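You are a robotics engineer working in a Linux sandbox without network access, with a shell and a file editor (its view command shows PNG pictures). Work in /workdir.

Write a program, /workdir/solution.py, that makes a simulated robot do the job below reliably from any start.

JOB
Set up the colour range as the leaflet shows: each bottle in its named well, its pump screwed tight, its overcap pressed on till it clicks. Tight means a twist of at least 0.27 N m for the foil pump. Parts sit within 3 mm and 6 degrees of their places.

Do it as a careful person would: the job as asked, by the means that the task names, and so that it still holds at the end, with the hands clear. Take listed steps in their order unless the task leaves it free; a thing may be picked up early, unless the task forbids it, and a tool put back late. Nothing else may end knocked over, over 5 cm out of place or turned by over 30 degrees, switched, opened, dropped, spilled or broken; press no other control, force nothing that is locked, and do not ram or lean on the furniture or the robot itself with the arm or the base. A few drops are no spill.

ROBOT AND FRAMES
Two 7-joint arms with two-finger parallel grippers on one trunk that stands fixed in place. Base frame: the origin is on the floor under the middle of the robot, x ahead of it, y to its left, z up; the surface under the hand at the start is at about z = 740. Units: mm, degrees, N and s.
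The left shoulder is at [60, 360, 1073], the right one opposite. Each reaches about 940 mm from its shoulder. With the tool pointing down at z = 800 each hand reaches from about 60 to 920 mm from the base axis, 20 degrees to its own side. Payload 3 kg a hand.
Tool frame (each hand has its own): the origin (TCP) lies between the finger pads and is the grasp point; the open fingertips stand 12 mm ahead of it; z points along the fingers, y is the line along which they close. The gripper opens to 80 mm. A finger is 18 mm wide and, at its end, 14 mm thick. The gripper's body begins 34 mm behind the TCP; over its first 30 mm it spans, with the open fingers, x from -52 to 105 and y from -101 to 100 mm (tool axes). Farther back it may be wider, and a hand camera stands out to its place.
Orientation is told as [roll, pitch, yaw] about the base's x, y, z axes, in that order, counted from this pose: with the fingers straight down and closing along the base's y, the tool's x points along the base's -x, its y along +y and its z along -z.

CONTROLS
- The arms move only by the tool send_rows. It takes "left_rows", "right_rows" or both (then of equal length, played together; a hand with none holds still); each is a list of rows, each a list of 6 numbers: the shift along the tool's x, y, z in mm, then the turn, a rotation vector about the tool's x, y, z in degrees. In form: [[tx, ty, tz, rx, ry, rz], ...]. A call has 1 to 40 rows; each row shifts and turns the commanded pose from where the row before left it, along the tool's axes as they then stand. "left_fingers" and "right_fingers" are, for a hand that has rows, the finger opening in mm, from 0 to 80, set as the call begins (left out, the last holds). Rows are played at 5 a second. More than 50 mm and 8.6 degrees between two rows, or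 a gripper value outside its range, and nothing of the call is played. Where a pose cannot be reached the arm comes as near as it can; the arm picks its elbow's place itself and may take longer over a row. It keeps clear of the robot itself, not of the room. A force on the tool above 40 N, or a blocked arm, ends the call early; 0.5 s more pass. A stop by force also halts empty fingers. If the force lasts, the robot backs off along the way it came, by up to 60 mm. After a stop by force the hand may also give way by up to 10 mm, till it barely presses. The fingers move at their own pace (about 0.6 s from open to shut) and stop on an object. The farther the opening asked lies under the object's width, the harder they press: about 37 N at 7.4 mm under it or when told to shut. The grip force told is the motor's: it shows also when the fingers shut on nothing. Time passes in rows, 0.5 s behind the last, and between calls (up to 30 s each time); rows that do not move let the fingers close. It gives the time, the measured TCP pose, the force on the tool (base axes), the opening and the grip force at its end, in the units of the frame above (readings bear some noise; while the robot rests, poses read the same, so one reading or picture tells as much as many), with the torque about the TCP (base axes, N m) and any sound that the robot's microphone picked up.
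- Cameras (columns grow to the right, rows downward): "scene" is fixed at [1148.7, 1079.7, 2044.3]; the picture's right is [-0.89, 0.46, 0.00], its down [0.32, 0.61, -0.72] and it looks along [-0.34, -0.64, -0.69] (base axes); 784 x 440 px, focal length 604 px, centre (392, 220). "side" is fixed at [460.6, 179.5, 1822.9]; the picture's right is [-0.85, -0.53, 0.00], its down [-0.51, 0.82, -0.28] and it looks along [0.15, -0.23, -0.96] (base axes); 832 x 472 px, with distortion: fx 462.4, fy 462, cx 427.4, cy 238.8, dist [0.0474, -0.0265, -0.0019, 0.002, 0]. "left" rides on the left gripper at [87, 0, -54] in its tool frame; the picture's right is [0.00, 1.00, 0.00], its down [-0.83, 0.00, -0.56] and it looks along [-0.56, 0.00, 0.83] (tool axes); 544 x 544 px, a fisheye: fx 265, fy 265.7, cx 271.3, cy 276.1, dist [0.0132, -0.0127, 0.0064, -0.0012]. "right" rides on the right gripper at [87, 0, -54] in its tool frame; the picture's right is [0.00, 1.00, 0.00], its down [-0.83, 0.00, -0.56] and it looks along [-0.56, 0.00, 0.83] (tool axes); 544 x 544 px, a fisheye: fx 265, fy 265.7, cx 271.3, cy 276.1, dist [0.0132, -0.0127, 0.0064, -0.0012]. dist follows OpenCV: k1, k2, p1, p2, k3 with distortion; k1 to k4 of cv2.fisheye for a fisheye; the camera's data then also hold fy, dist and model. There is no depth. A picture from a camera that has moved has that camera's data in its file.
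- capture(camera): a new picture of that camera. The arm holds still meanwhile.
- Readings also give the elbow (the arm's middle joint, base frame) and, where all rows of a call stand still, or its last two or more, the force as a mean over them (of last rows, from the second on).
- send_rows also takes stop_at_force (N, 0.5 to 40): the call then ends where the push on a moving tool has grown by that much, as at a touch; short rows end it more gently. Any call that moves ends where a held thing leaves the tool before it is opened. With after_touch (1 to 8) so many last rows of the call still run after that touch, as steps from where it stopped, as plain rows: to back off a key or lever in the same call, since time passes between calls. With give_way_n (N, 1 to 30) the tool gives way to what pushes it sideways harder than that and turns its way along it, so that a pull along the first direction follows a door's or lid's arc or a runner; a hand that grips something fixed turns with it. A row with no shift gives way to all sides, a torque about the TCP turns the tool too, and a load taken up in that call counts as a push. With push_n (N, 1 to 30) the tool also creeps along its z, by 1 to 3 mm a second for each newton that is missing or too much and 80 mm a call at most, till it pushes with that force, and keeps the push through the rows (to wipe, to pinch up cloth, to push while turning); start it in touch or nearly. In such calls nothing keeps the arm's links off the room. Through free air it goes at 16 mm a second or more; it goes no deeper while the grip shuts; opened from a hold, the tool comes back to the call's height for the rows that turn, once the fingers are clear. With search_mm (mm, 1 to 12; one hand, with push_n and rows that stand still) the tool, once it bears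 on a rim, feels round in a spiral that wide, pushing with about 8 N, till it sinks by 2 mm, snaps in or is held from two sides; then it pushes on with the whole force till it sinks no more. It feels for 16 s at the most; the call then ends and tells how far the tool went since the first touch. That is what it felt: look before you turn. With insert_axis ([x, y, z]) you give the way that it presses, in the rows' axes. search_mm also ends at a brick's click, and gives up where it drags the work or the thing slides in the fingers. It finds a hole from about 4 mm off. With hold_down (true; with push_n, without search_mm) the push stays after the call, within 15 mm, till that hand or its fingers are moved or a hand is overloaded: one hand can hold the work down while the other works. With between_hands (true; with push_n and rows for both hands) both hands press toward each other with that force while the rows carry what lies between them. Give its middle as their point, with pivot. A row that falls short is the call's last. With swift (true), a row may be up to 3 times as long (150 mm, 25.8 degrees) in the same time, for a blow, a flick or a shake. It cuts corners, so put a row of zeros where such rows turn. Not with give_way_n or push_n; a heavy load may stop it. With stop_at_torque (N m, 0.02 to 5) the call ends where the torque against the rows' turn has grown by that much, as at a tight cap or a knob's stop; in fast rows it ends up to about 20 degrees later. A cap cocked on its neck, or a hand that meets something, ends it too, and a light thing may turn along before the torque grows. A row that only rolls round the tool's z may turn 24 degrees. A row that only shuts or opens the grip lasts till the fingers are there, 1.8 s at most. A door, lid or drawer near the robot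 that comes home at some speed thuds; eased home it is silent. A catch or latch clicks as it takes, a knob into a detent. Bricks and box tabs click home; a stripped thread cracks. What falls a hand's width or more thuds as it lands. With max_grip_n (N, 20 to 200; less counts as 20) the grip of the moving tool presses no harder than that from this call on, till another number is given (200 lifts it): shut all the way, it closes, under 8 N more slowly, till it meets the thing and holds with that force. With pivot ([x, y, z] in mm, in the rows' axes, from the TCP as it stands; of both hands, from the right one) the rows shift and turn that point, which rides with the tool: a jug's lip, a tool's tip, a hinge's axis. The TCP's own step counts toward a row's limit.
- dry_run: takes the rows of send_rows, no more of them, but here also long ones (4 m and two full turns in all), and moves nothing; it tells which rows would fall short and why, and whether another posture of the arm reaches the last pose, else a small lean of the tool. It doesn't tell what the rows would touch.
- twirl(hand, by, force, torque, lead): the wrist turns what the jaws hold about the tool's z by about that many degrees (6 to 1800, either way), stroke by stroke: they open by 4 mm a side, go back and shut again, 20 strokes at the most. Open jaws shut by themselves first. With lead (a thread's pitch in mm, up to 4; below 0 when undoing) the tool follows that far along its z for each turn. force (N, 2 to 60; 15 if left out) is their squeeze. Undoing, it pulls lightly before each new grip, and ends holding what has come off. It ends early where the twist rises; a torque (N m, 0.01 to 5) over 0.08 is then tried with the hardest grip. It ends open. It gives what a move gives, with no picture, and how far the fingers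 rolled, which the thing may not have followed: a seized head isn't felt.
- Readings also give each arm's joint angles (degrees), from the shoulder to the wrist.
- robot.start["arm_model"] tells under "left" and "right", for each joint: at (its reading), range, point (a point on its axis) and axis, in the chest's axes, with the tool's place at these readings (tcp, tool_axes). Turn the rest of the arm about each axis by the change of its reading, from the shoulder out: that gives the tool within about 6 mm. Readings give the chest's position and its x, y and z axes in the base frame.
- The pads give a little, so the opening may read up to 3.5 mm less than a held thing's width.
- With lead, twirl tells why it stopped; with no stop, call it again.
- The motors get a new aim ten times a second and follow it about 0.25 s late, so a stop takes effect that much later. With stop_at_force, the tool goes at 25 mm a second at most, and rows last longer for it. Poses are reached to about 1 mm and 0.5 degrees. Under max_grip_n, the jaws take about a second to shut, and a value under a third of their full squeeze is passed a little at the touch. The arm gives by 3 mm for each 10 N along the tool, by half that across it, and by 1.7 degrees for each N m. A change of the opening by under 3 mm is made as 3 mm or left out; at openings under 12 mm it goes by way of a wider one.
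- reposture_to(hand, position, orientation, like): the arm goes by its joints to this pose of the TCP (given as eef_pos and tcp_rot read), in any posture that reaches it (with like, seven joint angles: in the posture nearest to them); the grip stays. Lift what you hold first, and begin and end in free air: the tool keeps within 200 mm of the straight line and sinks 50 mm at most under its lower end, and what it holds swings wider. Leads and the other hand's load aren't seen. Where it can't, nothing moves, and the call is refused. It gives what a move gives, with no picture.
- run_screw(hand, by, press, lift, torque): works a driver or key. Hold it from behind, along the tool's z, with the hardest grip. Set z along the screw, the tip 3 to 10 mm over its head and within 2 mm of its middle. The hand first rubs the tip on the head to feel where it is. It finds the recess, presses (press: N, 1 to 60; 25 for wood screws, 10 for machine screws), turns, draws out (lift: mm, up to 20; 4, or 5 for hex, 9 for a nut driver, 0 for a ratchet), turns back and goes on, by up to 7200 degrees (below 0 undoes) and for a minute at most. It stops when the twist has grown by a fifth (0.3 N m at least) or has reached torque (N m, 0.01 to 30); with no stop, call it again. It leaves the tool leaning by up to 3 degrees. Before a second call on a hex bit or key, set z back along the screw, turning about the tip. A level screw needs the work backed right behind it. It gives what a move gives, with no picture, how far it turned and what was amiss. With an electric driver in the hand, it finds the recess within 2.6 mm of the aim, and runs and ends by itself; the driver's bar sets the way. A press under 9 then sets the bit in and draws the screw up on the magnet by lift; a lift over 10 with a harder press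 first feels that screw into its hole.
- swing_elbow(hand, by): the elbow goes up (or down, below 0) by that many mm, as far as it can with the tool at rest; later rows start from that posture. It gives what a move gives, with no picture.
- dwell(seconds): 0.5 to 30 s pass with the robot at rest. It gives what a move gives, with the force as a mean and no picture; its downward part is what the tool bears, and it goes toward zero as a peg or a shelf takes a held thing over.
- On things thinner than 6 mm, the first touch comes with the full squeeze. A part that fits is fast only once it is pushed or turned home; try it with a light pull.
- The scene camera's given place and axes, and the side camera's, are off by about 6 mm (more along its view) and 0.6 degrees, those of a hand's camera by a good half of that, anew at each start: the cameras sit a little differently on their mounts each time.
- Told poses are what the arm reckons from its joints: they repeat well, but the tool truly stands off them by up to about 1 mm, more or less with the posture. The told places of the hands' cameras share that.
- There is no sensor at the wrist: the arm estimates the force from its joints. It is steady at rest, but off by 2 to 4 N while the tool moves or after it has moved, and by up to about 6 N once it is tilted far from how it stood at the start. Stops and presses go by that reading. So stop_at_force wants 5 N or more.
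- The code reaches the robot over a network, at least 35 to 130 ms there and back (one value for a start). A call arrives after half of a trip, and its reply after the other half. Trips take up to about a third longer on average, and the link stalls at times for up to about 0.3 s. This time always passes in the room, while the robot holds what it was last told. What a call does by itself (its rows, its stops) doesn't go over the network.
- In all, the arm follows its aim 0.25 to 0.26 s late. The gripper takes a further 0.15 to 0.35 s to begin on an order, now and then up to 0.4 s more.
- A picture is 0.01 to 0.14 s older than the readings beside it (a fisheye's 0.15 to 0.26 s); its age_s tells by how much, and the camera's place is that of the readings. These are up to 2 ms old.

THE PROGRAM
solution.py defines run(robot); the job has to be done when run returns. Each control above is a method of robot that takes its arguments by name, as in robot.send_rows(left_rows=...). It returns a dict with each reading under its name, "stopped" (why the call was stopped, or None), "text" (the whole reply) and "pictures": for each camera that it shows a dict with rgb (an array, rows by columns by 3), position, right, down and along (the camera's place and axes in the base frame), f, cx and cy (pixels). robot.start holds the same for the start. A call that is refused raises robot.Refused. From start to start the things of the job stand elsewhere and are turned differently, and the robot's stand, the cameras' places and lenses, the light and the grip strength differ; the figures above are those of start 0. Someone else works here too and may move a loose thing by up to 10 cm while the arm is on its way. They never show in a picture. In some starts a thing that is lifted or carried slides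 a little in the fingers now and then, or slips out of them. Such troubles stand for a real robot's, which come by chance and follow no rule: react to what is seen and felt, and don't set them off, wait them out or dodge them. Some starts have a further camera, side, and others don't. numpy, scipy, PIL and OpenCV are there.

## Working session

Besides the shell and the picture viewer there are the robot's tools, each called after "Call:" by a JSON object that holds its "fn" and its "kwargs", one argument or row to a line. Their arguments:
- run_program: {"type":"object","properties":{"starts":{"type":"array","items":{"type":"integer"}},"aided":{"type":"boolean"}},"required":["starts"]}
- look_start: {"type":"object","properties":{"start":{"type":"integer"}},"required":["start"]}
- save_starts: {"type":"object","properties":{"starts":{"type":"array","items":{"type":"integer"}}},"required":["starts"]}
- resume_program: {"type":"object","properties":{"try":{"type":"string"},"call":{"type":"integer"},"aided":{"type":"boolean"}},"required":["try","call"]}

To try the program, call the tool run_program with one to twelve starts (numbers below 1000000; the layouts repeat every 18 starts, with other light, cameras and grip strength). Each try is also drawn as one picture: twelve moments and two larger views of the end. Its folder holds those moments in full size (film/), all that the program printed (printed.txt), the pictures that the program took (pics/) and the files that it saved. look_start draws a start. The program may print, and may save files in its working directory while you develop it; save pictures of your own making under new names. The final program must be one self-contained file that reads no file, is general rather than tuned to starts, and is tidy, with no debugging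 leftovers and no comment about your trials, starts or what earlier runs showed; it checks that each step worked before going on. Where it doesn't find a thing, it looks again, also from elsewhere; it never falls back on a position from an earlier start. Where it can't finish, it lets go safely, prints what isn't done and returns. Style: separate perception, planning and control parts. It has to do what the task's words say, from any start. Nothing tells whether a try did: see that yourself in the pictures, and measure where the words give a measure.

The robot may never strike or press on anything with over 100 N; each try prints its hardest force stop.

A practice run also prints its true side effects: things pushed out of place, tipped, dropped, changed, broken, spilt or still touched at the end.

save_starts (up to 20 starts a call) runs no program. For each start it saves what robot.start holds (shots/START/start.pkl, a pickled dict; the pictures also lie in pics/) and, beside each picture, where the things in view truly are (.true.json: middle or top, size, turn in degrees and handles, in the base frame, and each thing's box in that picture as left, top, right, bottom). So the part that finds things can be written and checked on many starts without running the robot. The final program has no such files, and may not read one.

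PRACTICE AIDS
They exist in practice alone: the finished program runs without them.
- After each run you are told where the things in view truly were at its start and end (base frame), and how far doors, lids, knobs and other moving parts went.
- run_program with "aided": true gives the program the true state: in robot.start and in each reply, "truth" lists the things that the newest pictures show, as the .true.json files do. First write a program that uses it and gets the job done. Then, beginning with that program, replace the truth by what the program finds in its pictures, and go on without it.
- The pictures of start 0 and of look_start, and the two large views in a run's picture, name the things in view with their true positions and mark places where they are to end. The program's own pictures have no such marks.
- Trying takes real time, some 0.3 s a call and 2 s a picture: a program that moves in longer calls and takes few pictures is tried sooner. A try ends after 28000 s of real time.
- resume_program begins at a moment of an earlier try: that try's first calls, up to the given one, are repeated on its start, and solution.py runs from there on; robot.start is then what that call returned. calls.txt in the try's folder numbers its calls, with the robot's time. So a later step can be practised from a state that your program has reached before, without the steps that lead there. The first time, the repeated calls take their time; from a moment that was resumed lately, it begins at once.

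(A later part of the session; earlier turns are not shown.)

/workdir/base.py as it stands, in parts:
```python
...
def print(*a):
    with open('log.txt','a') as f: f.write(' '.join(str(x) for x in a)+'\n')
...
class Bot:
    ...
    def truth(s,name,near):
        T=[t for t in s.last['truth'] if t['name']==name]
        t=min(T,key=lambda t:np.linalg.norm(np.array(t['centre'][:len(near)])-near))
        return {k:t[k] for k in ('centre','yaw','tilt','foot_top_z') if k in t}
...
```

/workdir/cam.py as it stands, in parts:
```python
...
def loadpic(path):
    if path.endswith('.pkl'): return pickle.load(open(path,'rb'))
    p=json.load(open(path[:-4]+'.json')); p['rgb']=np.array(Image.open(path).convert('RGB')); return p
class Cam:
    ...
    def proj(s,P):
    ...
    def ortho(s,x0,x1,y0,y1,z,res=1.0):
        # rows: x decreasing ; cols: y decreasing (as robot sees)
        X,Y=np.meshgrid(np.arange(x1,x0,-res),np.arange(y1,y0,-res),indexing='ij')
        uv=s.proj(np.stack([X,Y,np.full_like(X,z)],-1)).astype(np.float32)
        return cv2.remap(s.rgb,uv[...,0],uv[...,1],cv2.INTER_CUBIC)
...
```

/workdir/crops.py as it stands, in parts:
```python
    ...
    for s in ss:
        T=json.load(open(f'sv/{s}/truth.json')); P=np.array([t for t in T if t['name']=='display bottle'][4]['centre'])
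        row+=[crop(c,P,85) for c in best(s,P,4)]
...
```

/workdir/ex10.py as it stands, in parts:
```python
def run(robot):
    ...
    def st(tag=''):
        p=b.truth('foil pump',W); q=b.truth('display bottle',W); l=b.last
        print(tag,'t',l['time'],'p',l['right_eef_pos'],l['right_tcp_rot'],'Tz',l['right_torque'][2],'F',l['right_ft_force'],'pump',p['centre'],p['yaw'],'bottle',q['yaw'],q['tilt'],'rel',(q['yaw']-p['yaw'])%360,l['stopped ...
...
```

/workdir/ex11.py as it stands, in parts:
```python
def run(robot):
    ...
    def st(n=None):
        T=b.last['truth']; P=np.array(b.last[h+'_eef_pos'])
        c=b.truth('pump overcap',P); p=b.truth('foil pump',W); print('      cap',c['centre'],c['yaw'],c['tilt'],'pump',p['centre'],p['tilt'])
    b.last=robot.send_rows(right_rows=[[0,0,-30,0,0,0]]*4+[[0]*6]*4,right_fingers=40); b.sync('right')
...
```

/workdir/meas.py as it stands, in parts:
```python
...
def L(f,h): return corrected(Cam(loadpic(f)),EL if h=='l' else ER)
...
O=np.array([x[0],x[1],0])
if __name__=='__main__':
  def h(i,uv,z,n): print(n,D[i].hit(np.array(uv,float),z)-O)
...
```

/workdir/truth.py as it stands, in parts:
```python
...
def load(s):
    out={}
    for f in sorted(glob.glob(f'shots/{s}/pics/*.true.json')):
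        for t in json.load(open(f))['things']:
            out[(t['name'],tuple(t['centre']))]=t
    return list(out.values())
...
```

View /workdir/v/a.png

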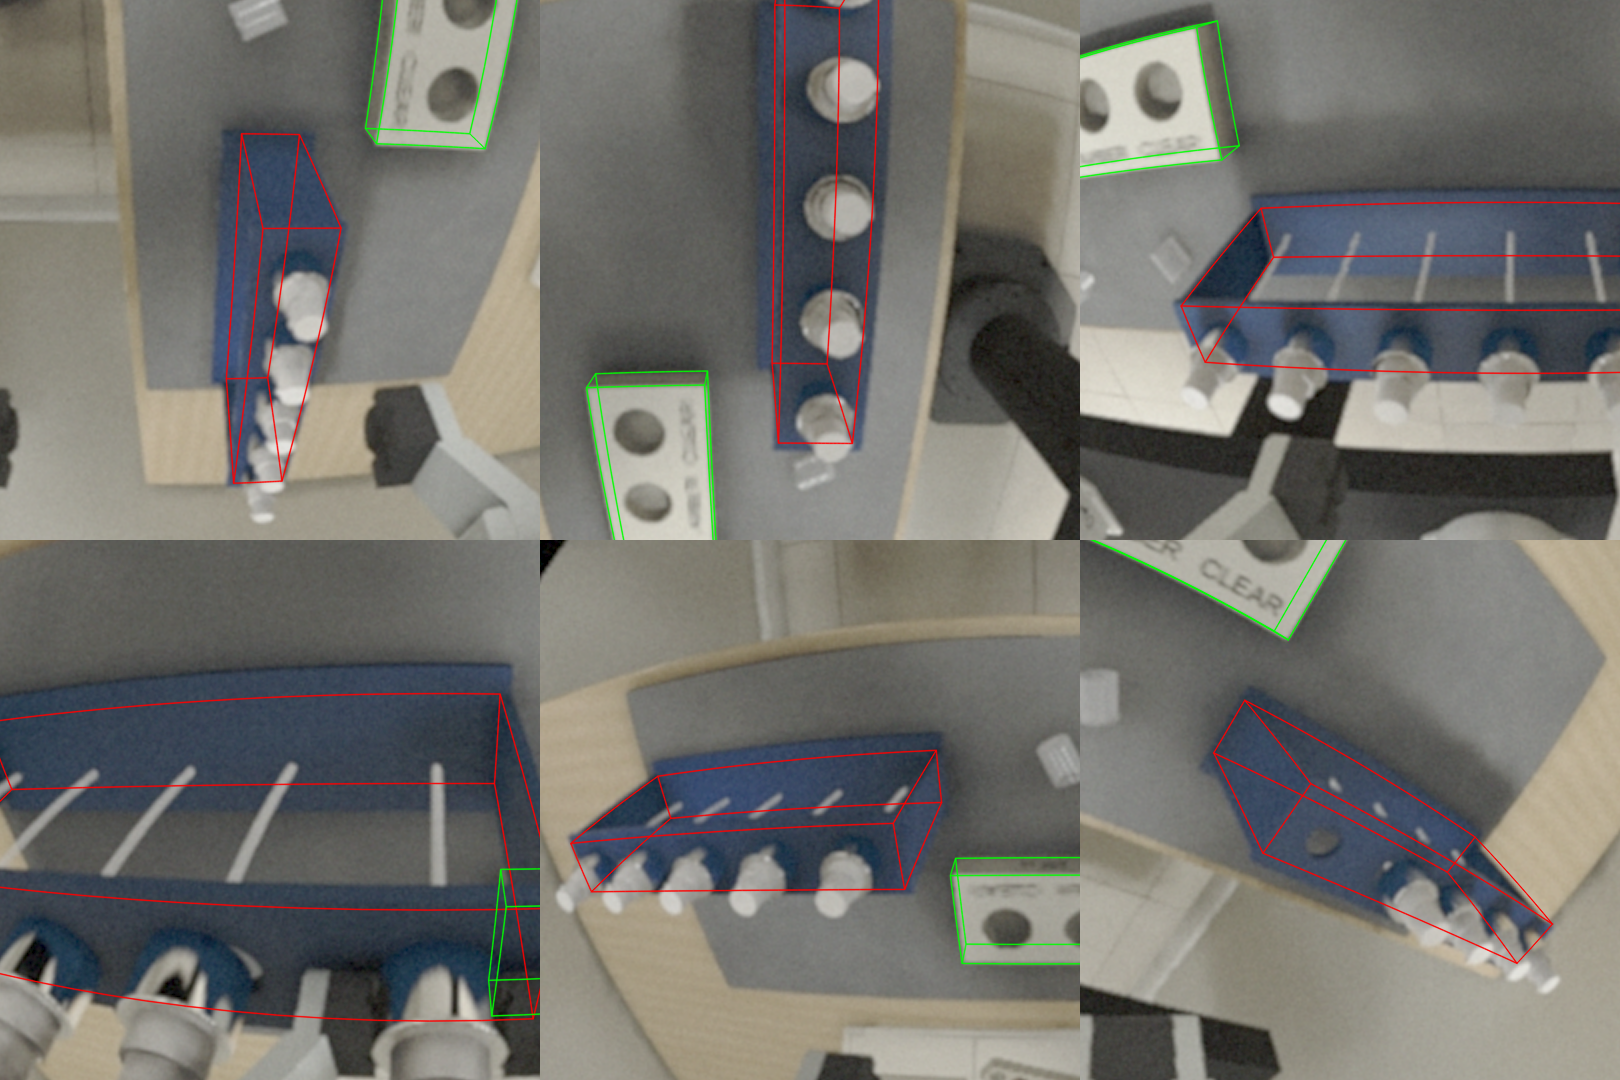

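```bash
cd /workdir && cat > lay.py <<'EOF'
from cam import *
def layout(s):
    T=json.load(open(f'sv/{s}/truth.json')); P=[t for t in T if t['name']=='foil pump']; rx,ry,_=P[0]['centre']
    return np.array([rx+117.3,ry+196.5,0]),[t for t in T if t['name']=='display bottle'],[t for t in T if t['name']=='pump overcap']
if __name__=='__main__':
  ims=[]
  for s in range(18):
    O,B,C=layout(s)
    print(s,O[:2],'B',[(int(b['centre'][0]-O[0]),int(b['centre'][1]-O[1]))+(('L',int(b['yaw'])) if b['tilt']>45 else ()) for b in B],'C',[(int(b['centre'][0]-O[0]),int(b['centre'][1]-O[1])) for b in C])
    c=Cam(loadpic(f'sv/{s}/L4.pkl')); 
    o=c.ortho(O[0]-260,O[0]+420,O[1]-560,O[1]+660,742,res=3.0)
    for y in range(-500,700,100): cv2.line(o,(int((660-y)/3),88),(int((660-y)/3),92),(255,0,0))
    cv2.putText(o,str(s),(5,20),0,0.7,(255,255,0),2); ims.append(o)
  ims+=[ims[0]*0]*2
  Image.fromarray(np.vstack([np.hstack(ims[i:i+4]) for i in range(0,20,4)])).save('v/a.png')
EOF
python lay.py
```

```text
0 [754.3 -29.5] B [(-121, -62), (72, 260), (-140, 93), (-126, 224), (-28, 318)] C [(-207, 210), (-83, 107), (-12, 374), (-138, 2), (33, 192)]
1 [ 754.3 -129.5] B [(-169, 72), (102, 332), (-3, 220), (82, 56), (-75, 513, 'L', -179)] C [(-111, 167), (-6, 336), (-189, 289), (-152, 472), (70, 236)]
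2 [754.3 -29.5] B [(56, 238), (73, 425), (-194, 96), (-41, 329), (-194, 429)] C [(-119, 163), (29, 298), (70, 154), (-134, 264), (-207, 273)]
3 [ 604.3 -129.5] B [(-89, -107), (-201, 372), (-205, 246), (-156, 170), (39, 428)] C [(-5, 196), (-133, 48), (-86, -3), (-104, 240), (-179, 46)]
4 [654.3 -29.5] B [(-129, 32), (-90, 502, 'L', 0), (-162, 121), (-88, 147), (-197, 223)] C [(-181, 312), (0, 390), (-92, 83), (-48, 218), (-89, 398)]
5 [704.3 -29.5] B [(-165, -47), (7, 255), (-111, 56), (170, 327, 'L', 86), (5, 345)] C [(-113, 394), (-198, 273), (-62, 275), (-196, 174), (-13, 431)]
6 [704.3 -79.5] B [(103, 299), (-193, 386), (-16, 323), (-135, 320), (85, 156)] C [(-82, 351), (-190, 250), (-46, 261), (-116, 76), (-88, -14)]
7 [604.3 -29.5] B [(-126, 160), (94, 375), (-100, 305), (-123, 97), (-57, 426)] C [(-179, 116), (86, 164), (40, 226), (-157, 38), (-130, -87)]
8 [604.3  20.5] B [(-144, 167), (84, 317), (64, 213), (-153, 436), (-104, 73)] C [(-171, 243), (-15, 329), (-120, -23), (76, 158), (69, -5)]
9 [ 654.3 -129.5] B [(-176, 420), (-100, 55), (-166, 319), (12, 368), (-96, 290)] C [(61, 181), (-165, 77), (-10, 288), (-136, -73), (-122, 218)]
10 [654.3 -79.5] B [(-105, 164), (0, 372), (43, 262), (67, 125), (40, 503, 'L', -10)] C [(40, 212), (-190, 204), (-149, 35), (-151, 248), (-88, -91)]
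11 [604.3 -29.5] B [(72, 168), (-116, -24), (-145, 501, 'L', 180), (86, 389), (14, 398)] C [(-48, 297), (-173, 340), (-9, 270), (-192, 202), (-196, -67)]
12 [654.3 -29.5] B [(-170, 258), (93, 392), (-142, 107), (-179, 424), (-103, 438)] C [(-203, 161), (26, 342), (31, 385), (-152, -51), (-128, 184)]
13 [ 604.3 -129.5] B [(17, 371), (-71, 387), (73, 86), (80, 329), (-65, 328)] C [(-130, 417), (84, 280), (-184, 177), (-22, 230), (-121, 129)]
14 [604.3 -29.5] B [(-88, 127), (-129, 422), (-174, 20), (-32, 245), (171, 289, 'L', 98)] C [(-179, 435), (-192, 338), (-170, 115), (79, 348), (66, 61)]
15 [704.3 -29.5] B [(-127, 212), (101, 326), (-86, 58), (-71, 393), (-174, 102)] C [(-203, 195), (-131, 395), (-201, 293), (-188, -105), (-195, 401)]
16 [654.3 -29.5] B [(-109, -23), (-167, 274), (-138, 54), (-33, 395), (169, 382, 'L', -90)] C [(26, 192), (195, 262), (53, 386), (-133, 109), (-195, 430)]
17 [ 554.3 -129.5] B [(-89, 212), (100, 314), (32, 331), (78, 126), (-23, 257)] C [(58, 412), (-120, 51), (49, 238), (-191, 347), (-102, -24)]
```

View /workdir/v/a.png

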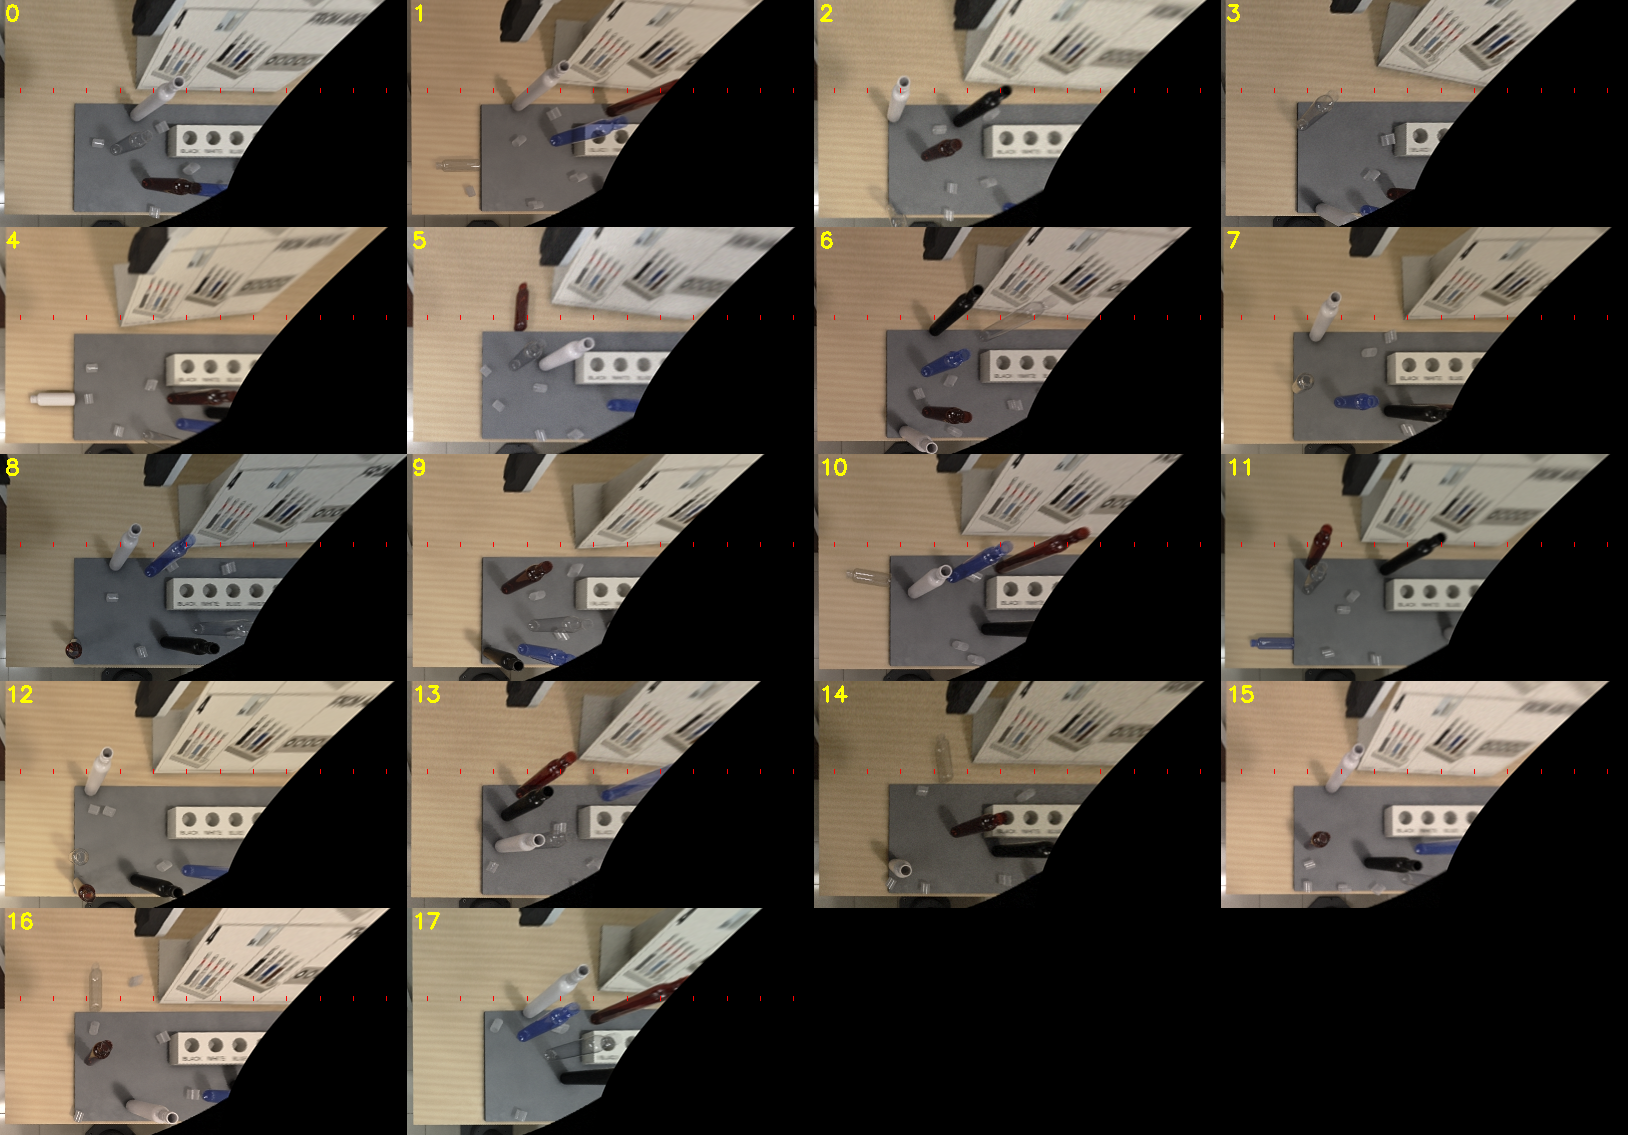

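```bash
cd /workdir && cat > prof.py <<'EOF'
from meas import *
def side(c,P,w,z0,z1,k=6):
    P=np.array([*P,0.]); d=P-c.pos; d[2]=0; D=np.linalg.norm(d); d/=D; r=np.cross(d,[0,0,1.])
    U,V=np.meshgrid(np.arange(-w,w,1/k),np.arange(z1,z0,-1/k))
    uv=c.proj(P+U[...,None]*r+V[...,None]*[0,0,1.]).astype(np.float32)
    im=cv2.remap(c.rgb,uv[...,0],uv[...,1],cv2.INTER_CUBIC); im=(255*(im/255.)**0.6).astype(np.uint8)
    for z in range(int(z0),int(z1),5):
        cv2.line(im,(0,int((z1-z)*k)),(14 if z%10 else 30,int((z1-z)*k)),(255,255,0)); 
        if z%10==0: cv2.putText(im,str(z),(32,int((z1-z)*k)+4),0,0.4,(255,255,0))
    for u in (-19,-11.5,0,11.5,19): 
        for y in range(0,im.shape[0],12): cv2.line(im,(int((u+w)*k),y),(int((u+w)*k),y+2),(0,255,0))
    print(D,c.pos); return im
ims=[side(L('runs/011_start7/h0.pkl','l'),(481,68),32,740,920),side(L('runs/016_start7/c3.pkl','l'),(481,68),32,740,920),side(L('runs/016_start7/c9.pkl','l'),(607,98.3),32,740,920),side(L('runs/014_start7/c9.pkl','r'),(606.3,99.6),32,740,920),side(L('runs/016_start7/c1.pkl','l'),(699,346),32,740,920)]
Image.fromarray(np.hstack(ims)).save('v/a.png')
EOF
python prof.py; ls runs/016_start7/pics | head; python - <<'EOF'
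import pickle
p=pickle.load(open('/workdir/runs/016_start7/c3.pkl','rb')); print({k:(v if k not in('rgb','truth','reading') else '') for k,v in p.items()}); print(p['reading']['text'])
EOF
```

```text
[ 604.3  -29.6  774.7   -0.1   64.    19.6  -50.1   34.8  165.5 -166.1   -1.2   -0.4    3.3   -0.5   -0.6    0.    -0.7   -2.2   -9.     0.1   -0.4    0.1]
166.3411427157408 [604.5 179.5 783. ]
149.9187691634231 [605.  152.3 848.6]
53.575342164598425 [604.3 151.8 874.5]
61.02785623241166 [589.3  41.  853.7]
238.11322673676312 [652.6 112.5 814.8]
126_left.json
126_left.png
129_left.json
129_left.png
132_left.json
132_left.png
138_left.json
138_left.png
140_left.json
140_left.png
{'position': array([606.2, 155.3, 847. ]), 'right': array([1.0e+00, 2.5e-03, 8.0e-04]), 'down': array([-0.002 ,  0.5645,  0.8255]), 'along': array([ 0.0016, -0.8255,  0.5645]), 'f': 265.0, 'cx': 271.3, 'cy': 276.1, 'fy': 265.7, 'dist': array([ 0.0132, -0.0127,  0.0064, -0.0012]), 'model': 'fisheye', 'age_s': 0.236, 'rgb': '', 'truth': '', 'reading': '', 'own': {'stopped': None, 'text': 'taken', 'taken': ''}}
time: 218.6
left_eef_pos: [605.8, 102.1, 934.7]
left_tcp_rot: [164.5, -89.9, 105.6]
left_ft_force: [2.0, 1.3, 0.4]
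left_mean force: [2.08, 1.54, -0.2]
left_torque: [0.17, -0.14, -0.17]
left_width: 21.8
left_grip_force: 17.6
left_joint angles: [-19.8, 35.4, 28.1, 117.6, 85.4, 74.6, -149.6]
left_elbow: [301.1, 405.0, 1289.2]
right_eef_pos: [499.6, -299.7, 1099.9]
right_tcp_rot: [0.0, 0.2, -0.1]
right_ft_force: [-0.3, 1.6, 0.2]
right_mean force: [-0.54, 1.62, 0.59]
right_torque: [-0.02, 0.0, 0.06]
right_width: 40.3
right_grip_force: 0.1
right_joint angles: [2.3, -19.2, 5.1, 134.7, 1.8, 64.7, 6.4]
right_elbow: [33.9, -354.0, 1397.8]
left joints allow a turn about the tool's z of: [60.0, -260.0]
chest position: [0.0, -0.0, 1072.8]
chest axes: [[1.0, 0.0, 0.0], [0.0, 1.0, 0.0], [0.0, 0.0, 1.0]]
```

View /workdir/v/a.png

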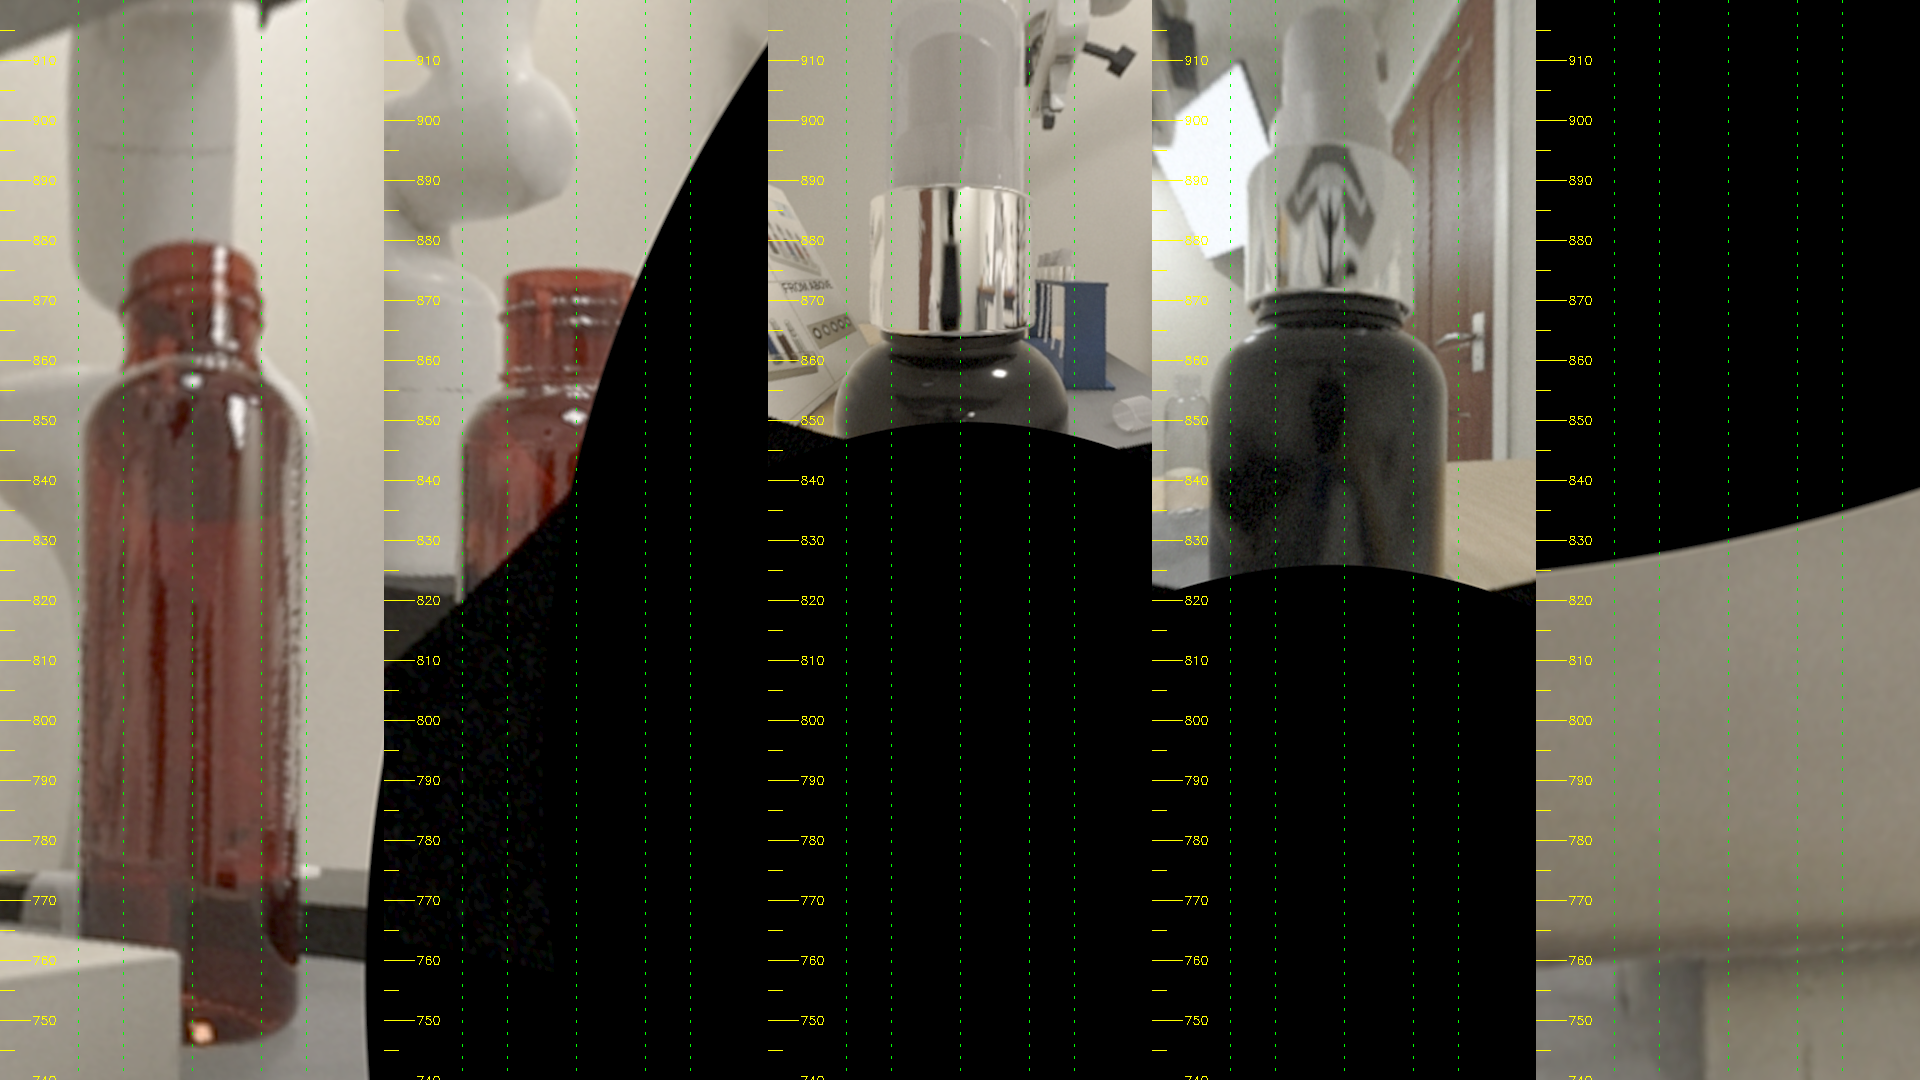

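```bash
cd /workdir && ls && cat base.py && cat kin.py && cat cam.py && cat fit0.py
```

```text
base.py
cam.py
crops.py
ex1.py
ex10.py
ex11.py
ex12.py
ex2.py
ex3.py
ex4.py
ex5.py
ex6.py
ex7.py
ex8.py
ex9.py
fit0.py
kin.py
lay.py
meas.py
mont.py
pics
prof.py
runs
shots
solution.py
start0
sv
t_kin.py
truth.py
v
vg.py
import numpy as np, math, json, pickle
from scipy.spatial.transform import Rotation as Rot
from PIL import Image
def print(*a):
    with open('log.txt','a') as f: f.write(' '.join(str(x) for x in a)+'\n')
R0=np.diag([-1.,1.,-1.])
def rpy2R(rpy): return Rot.from_euler('xyz',rpy,degrees=True).as_matrix()@R0
def R2rpy(R): return Rot.from_matrix(R@R0).as_euler('xyz',degrees=True)
def rows_between(p0,Ra,p1,Rb,step=45.,ang=8.):
    rv=Rot.from_matrix(Ra.T@Rb).as_rotvec()
    n=max(1,int(math.ceil(max(np.linalg.norm(p1-p0)/step,np.degrees(np.linalg.norm(rv))/ang))))
    rows=[];R=Ra
    dR=Rot.from_rotvec(rv/n).as_matrix()
    for i in range(n):
        rows.append([*map(float,R.T@((p1-p0)/n)),*map(float,np.degrees(rv/n))]); R=R@dR
    return rows
class Bot:
    def __init__(s,robot):
        s.r=robot; s.last=robot.start; s.cmd={h:s.pose(h) for h in ('left','right')}
    def pose(s,h): return np.array(s.last[h+'_eef_pos'],float),rpy2R(s.last[h+'_tcp_rot'])
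    def sync(s,h): s.cmd[h]=s.pose(h)
    def show(s,h,tag=''):
        l=s.last
        known=('time','left_','right_','chest','left j','right j')
        extra=[x for x in l['text'].split('\n') if not x.startswith(known)]
        print(tag,h[0],'t',l['time'],'p',l[h+'_eef_pos'],'r',l[h+'_tcp_rot'],'F',l[h+'_ft_force'],'T',l[h+'_torque'],'w',l[h+'_width'],'g',l[h+'_grip_force'],extra or '')
    def move(s,h,p=None,R=None,fingers=None,step=45.,ang=8.,tag='',hold=0,**kw):
        p0,Ra=s.cmd[h]
        p=p0 if p is None else np.array(p,float)
        R=Ra if R is None else (rpy2R(R) if np.ndim(R)==1 else R)
        rows=rows_between(p0,Ra,p,R,step,ang)+[[0]*6]*hold
        s.cmd[h]=(p,R)
        while rows:
            a={h+'_rows':rows[:40],**kw}
            if fingers is not None: a[h+'_fingers']=fingers
            s.last=s.r.send_rows(**a); rows=rows[40:]
            if s.last['stopped']: s.sync(h); break
        if np.linalg.norm(s.pose(h)[0]-p)>5: s.sync(h)
        s.show(h,tag)
        return s.last
    def call(s,h,name,**kw):
        s.last=getattr(s.r,name)(**kw); s.show(h,name); return s.last
    def snap(s,cam,name):
        r=s.r.capture(camera=cam); p=dict(r['pictures'][cam]); p['truth']=r.get('truth')
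        p['reading']={k:v for k,v in s.last.items() if k not in('pictures','truth')}
        p['own']={k:v for k,v in r.items() if k not in('pictures','truth')}
        Image.fromarray(p['rgb']).save(name+'.png'); pickle.dump(p,open(name+'.pkl','wb'))
        return p
    def truth(s,name,near):
        T=[t for t in s.last['truth'] if t['name']==name]
        t=min(T,key=lambda t:np.linalg.norm(np.array(t['centre'][:len(near)])-near))
        return {k:t[k] for k in ('centre','yaw','tilt','foot_top_z') if k in t}
def frame(z,x):
    z=np.array(z,float); z/=np.linalg.norm(z); x=np.array(x,float); x-=z*(x@z); x/=np.linalg.norm(x); return np.stack([x,np.cross(z,x),z],1)
def az(a): return np.array([np.cos(np.radians(a)),np.sin(np.radians(a)),0])
def skew(v):
    return np.array([[0,-v[2],v[1]],[v[2],0,-v[0]],[-v[1],v[0],0.]])
class Chain:
    def __init__(s,start,hand):
        m=start['arm_model'][hand]; A=np.array(start['chest axes']); o=np.array(start['chest position'])
        s.at=np.radians(m['at']); s.lo,s.hi=np.radians(m['range']).T
        s.point=np.array(m['point'])@A+o; ax=np.array(m['axis'])@A; s.axis=ax/np.linalg.norm(ax,axis=1,keepdims=True)
        s.tcp=np.array(m['tcp'])@A+o; s.tool=Rot.from_matrix((np.array(m['tool_axes'])@A).T).as_matrix()
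        s.K=[skew(a) for a in s.axis]
    def fk(s,q):
        q=np.atleast_2d(q); n=len(q); R=np.tile(np.eye(3),(n,1,1)); t=np.zeros((n,3)); P=np.empty((n,7,3)); A=np.empty((n,7,3))
        for i in range(7):
            P[:,i]=R@s.point[i]+t; A[:,i]=R@s.axis[i]; d=(q[:,i]-s.at[i])[:,None,None]
            R=R@(np.eye(3)+np.sin(d)*s.K[i]+(1-np.cos(d))*(s.K[i]@s.K[i])); t=P[:,i]-R@s.point[i]
        return R@s.tcp+t,R@s.tool,P,A
    def ik(s,p,R,q,it=60,margin=8):
        q=np.array(np.atleast_2d(q),float); m=np.radians(margin)
        for k in range(it):
            pp,RR,P,A=s.fk(q)
            e=np.concatenate([(p-pp)/300,Rot.from_matrix(R@RR.transpose(0,2,1)).as_rotvec()],1)
            J=np.concatenate([np.cross(A,pp[:,None]-P)/300,A],2).transpose(0,2,1)
            z=(np.clip(s.lo+0.6-q,0,None)-np.clip(q-s.hi+0.6,0,None))*(0.3 if k<it-8 else 0)
            H=J@J.transpose(0,2,1)+1e-3*np.eye(6)
            dq=(J.transpose(0,2,1)@np.linalg.solve(H,(e-(J@z[...,None])[...,0])[...,None]))[...,0]+z
            dq*=np.minimum(1,0.4/(np.abs(dq).max(1,keepdims=True)+1e-9))
            q=np.clip(q+dq,s.lo+m,s.hi-m)
        return q,np.linalg.norm(e,axis=1)*300<1.0
import numpy as np, cv2, pickle, json
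from PIL import Image
def loadpic(path):
    if path.endswith('.pkl'): return pickle.load(open(path,'rb'))
    p=json.load(open(path[:-4]+'.json')); p['rgb']=np.array(Image.open(path).convert('RGB')); return p
class Cam:
    def __init__(s,p):
        s.rgb=p['rgb']; s.pos=np.array(p['position'],float)
        R=np.array([p['right'],p['down'],p['along']],float).T
        u,_,vt=np.linalg.svd(R); s.R=u@vt
        s.fx=p['f']; s.fy=p.get('fy',p['f']); s.cx=p['cx']; s.cy=p['cy']; s.model=p.get('model'); s.k=np.array(p.get('dist',[0]*5),float)
    def proj(s,P):
        q=(np.asarray(P,float)-s.pos)@s.R
        x,y,z=q[...,0],q[...,1],q[...,2]
        if s.model=='fisheye':
            r=np.hypot(x,y)+1e-12; t=np.arctan2(r,z); t2=t*t; k=s.k
            d=t*(1+t2*(k[0]+t2*(k[1]+t2*(k[2]+t2*k[3]))))/r
            a,b=x*d,y*d
        else:
            a,b=x/z,y/z
            if s.model=='radial':
                k=s.k; r2=a*a+b*b; f=1+r2*(k[0]+r2*(k[1]+r2*k[4]))
                a,b=a*f+2*k[2]*a*b+k[3]*(r2+2*a*a), b*f+k[2]*(r2+2*b*b)+2*k[3]*a*b
        return np.stack([a*s.fx+s.cx,b*s.fy+s.cy],-1)
    def ray(s,uv):
        uv=np.asarray(uv,float); a=(uv[...,0]-s.cx)/s.fx; b=(uv[...,1]-s.cy)/s.fy
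        if s.model=='fisheye':
            d=np.hypot(a,b)+1e-12; t=d.copy(); k=s.k
            for _ in range(6):
                t2=t*t; t=d/(1+t2*(k[0]+t2*(k[1]+t2*(k[2]+t2*k[3]))))
            q=np.stack([a/d*np.sin(t),b/d*np.sin(t),np.cos(t)],-1)
        else:
            q=np.stack([a,b,np.ones_like(a)],-1); q/=np.linalg.norm(q,axis=-1,keepdims=True)
        return q@s.R.T
    def hit(s,uv,z):
        r=s.ray(uv); return s.pos+r*((z-s.pos[2])/r[...,2])[...,None]
    def ortho(s,x0,x1,y0,y1,z,res=1.0):
        # rows: x decreasing ; cols: y decreasing (as robot sees)
        X,Y=np.meshgrid(np.arange(x1,x0,-res),np.arange(y1,y0,-res),indexing='ij')
        uv=s.proj(np.stack([X,Y,np.full_like(X,z)],-1)).astype(np.float32)
        return cv2.remap(s.rgb,uv[...,0],uv[...,1],cv2.INTER_CUBIC)
def triang(cams,uvs):
    A=np.zeros((3,3));b=np.zeros(3)
    for c,uv in zip(cams,uvs):
        r=c.ray(np.array(uv,float)); M=np.eye(3)-np.outer(r,r); A+=M; b+=M@c.pos
    P=np.linalg.solve(A,b); return P,[np.round(c.proj(P)-uv,1) for c,uv in zip(cams,uvs)]
from cam import *
from scipy.spatial.transform import Rotation as Rot
from scipy.optimize import least_squares
from scipy.ndimage import map_coordinates, gaussian_filter
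import copy
def corrected(c,e):
    d=copy.copy(c); d.pos=c.pos+c.R@e[:3]; d.R=c.R@Rot.from_rotvec(np.radians(e[3:6])).as_matrix(); return d
def plinth(g):
    x,y,z,yaw,pitch,r,xn,xf,yl,yr=g
    P=[];N=[]
    a=np.linspace(0,2*np.pi,24,endpoint=False); u=np.stack([np.cos(a),np.sin(a),0*a],1)
    for i in range(5): P.append(u*r+[0,(2-i)*pitch,0]); N.append(-u)
    t=np.linspace(-150,150,25)
    P.append(np.stack([0*t+xf,t,0*t],1)); N.append(np.tile([1,0,0],(25,1)))
    P.append(np.stack([0*t+xn,t,0*t],1)); N.append(np.tile([-1,0,0],(25,1)))
    t=np.linspace(-40,25,8)
    P.append(np.stack([t,0*t+yl,0*t],1)); N.append(np.tile([0,1,0],(8,1)))
    P.append(np.stack([t,0*t+yr,0*t],1)); N.append(np.tile([0,-1,0],(8,1)))
    R=Rot.from_euler('z',yaw,degrees=True).as_matrix()
    return np.vstack(P)@R.T+[x,y,z],np.vstack(N)@R.T
def search(c,g,P,N,rad):
    uv=c.proj(P); T=np.cross(N,[0,0,1.]); t=c.proj(P+0.5*T)-uv; n=np.stack([t[:,1],-t[:,0]],1); n/=np.linalg.norm(n,axis=1,keepdims=True)
    n*=np.sign(((c.proj(P+0.5*N)-uv)*n).sum(1))[:,None]
    s=np.arange(-rad-1,rad+1.01,0.5)
    q=uv[:,None]+n[:,None]*s[None,:,None]
    v=map_coordinates(g,[q[...,1],q[...,0]],order=1,mode='nearest')
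    d=-(v[:,2:]-v[:,:-2]); k=d[:,1:-1].argmax(1)+1; i=np.arange(len(P))
    a,b,e=d[i,k-1],d[i,k],d[i,k+1]; off=s[k+1]+0.5*np.clip(0.5*(a-e)/np.minimum(a-2*b+e,-1e-6),-1,1)
    ok=(b>4)&(np.hypot(uv[:,0]-272,uv[:,1]-272)<275)&(uv[:,1]>5)&(uv[:,1]<335)
    return uv+n*off[:,None],n,ok
def fit(cams,hands,g0):
    gs=[gaussian_filter(c.rgb.astype(float).mean(2),0.7) for c in cams]
    x=np.r_[g0,np.zeros(12)]
    for rad in (10,6,3,2):
        P,N=plinth(x[:10]); M=[search(corrected(c,x[10+6*h:16+6*h]),g,P,N,rad) for c,g,h in zip(cams,gs,hands)]
        def res(x):
            P,N=plinth(x[:10]); o=[]
            for c,h,(q,n,ok) in zip(cams,hands,M): o.append(((corrected(c,x[10+6*h:16+6*h]).proj(P)-q)*n).sum(1)[ok])
            return np.concatenate(o+[x[10:]/np.tile([3,3,3,.4,.4,.4],2)*0.5])
        r=least_squares(res,x,loss='soft_l1' if rad>3 else 'cauchy',f_scale=0.5); x=r.x
    P,N=plinth(x[:10])
    per=[round(float(np.median(np.abs(((corrected(c,x[10+6*h:16+6*h]).proj(P)-q)*n).sum(1)[ok]))),2) for c,h,(q,n,ok) in zip(cams,hands,M)]
    return x,per
if __name__=='__main__':
  np.set_printoptions(precision=2,suppress=True,linewidth=200)
  for s,rx in ((7,487),(12,537)):
    for hs in (['left'],['right'],['left','right']):
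        cams=[Cam(loadpic(f'runs/005_start{s}/{h}{i}.pkl')) for h in hs for i in range(8)]
        hands=[int(h=='right') for h in hs for i in range(8)]
        x,per=fit(cams,hands,[rx+113,-29,778,0,62.5,19.5,-49,34,161,-161]); print(s,hs,x[:10],x[10:16],x[16:]); 
    print(per)
```

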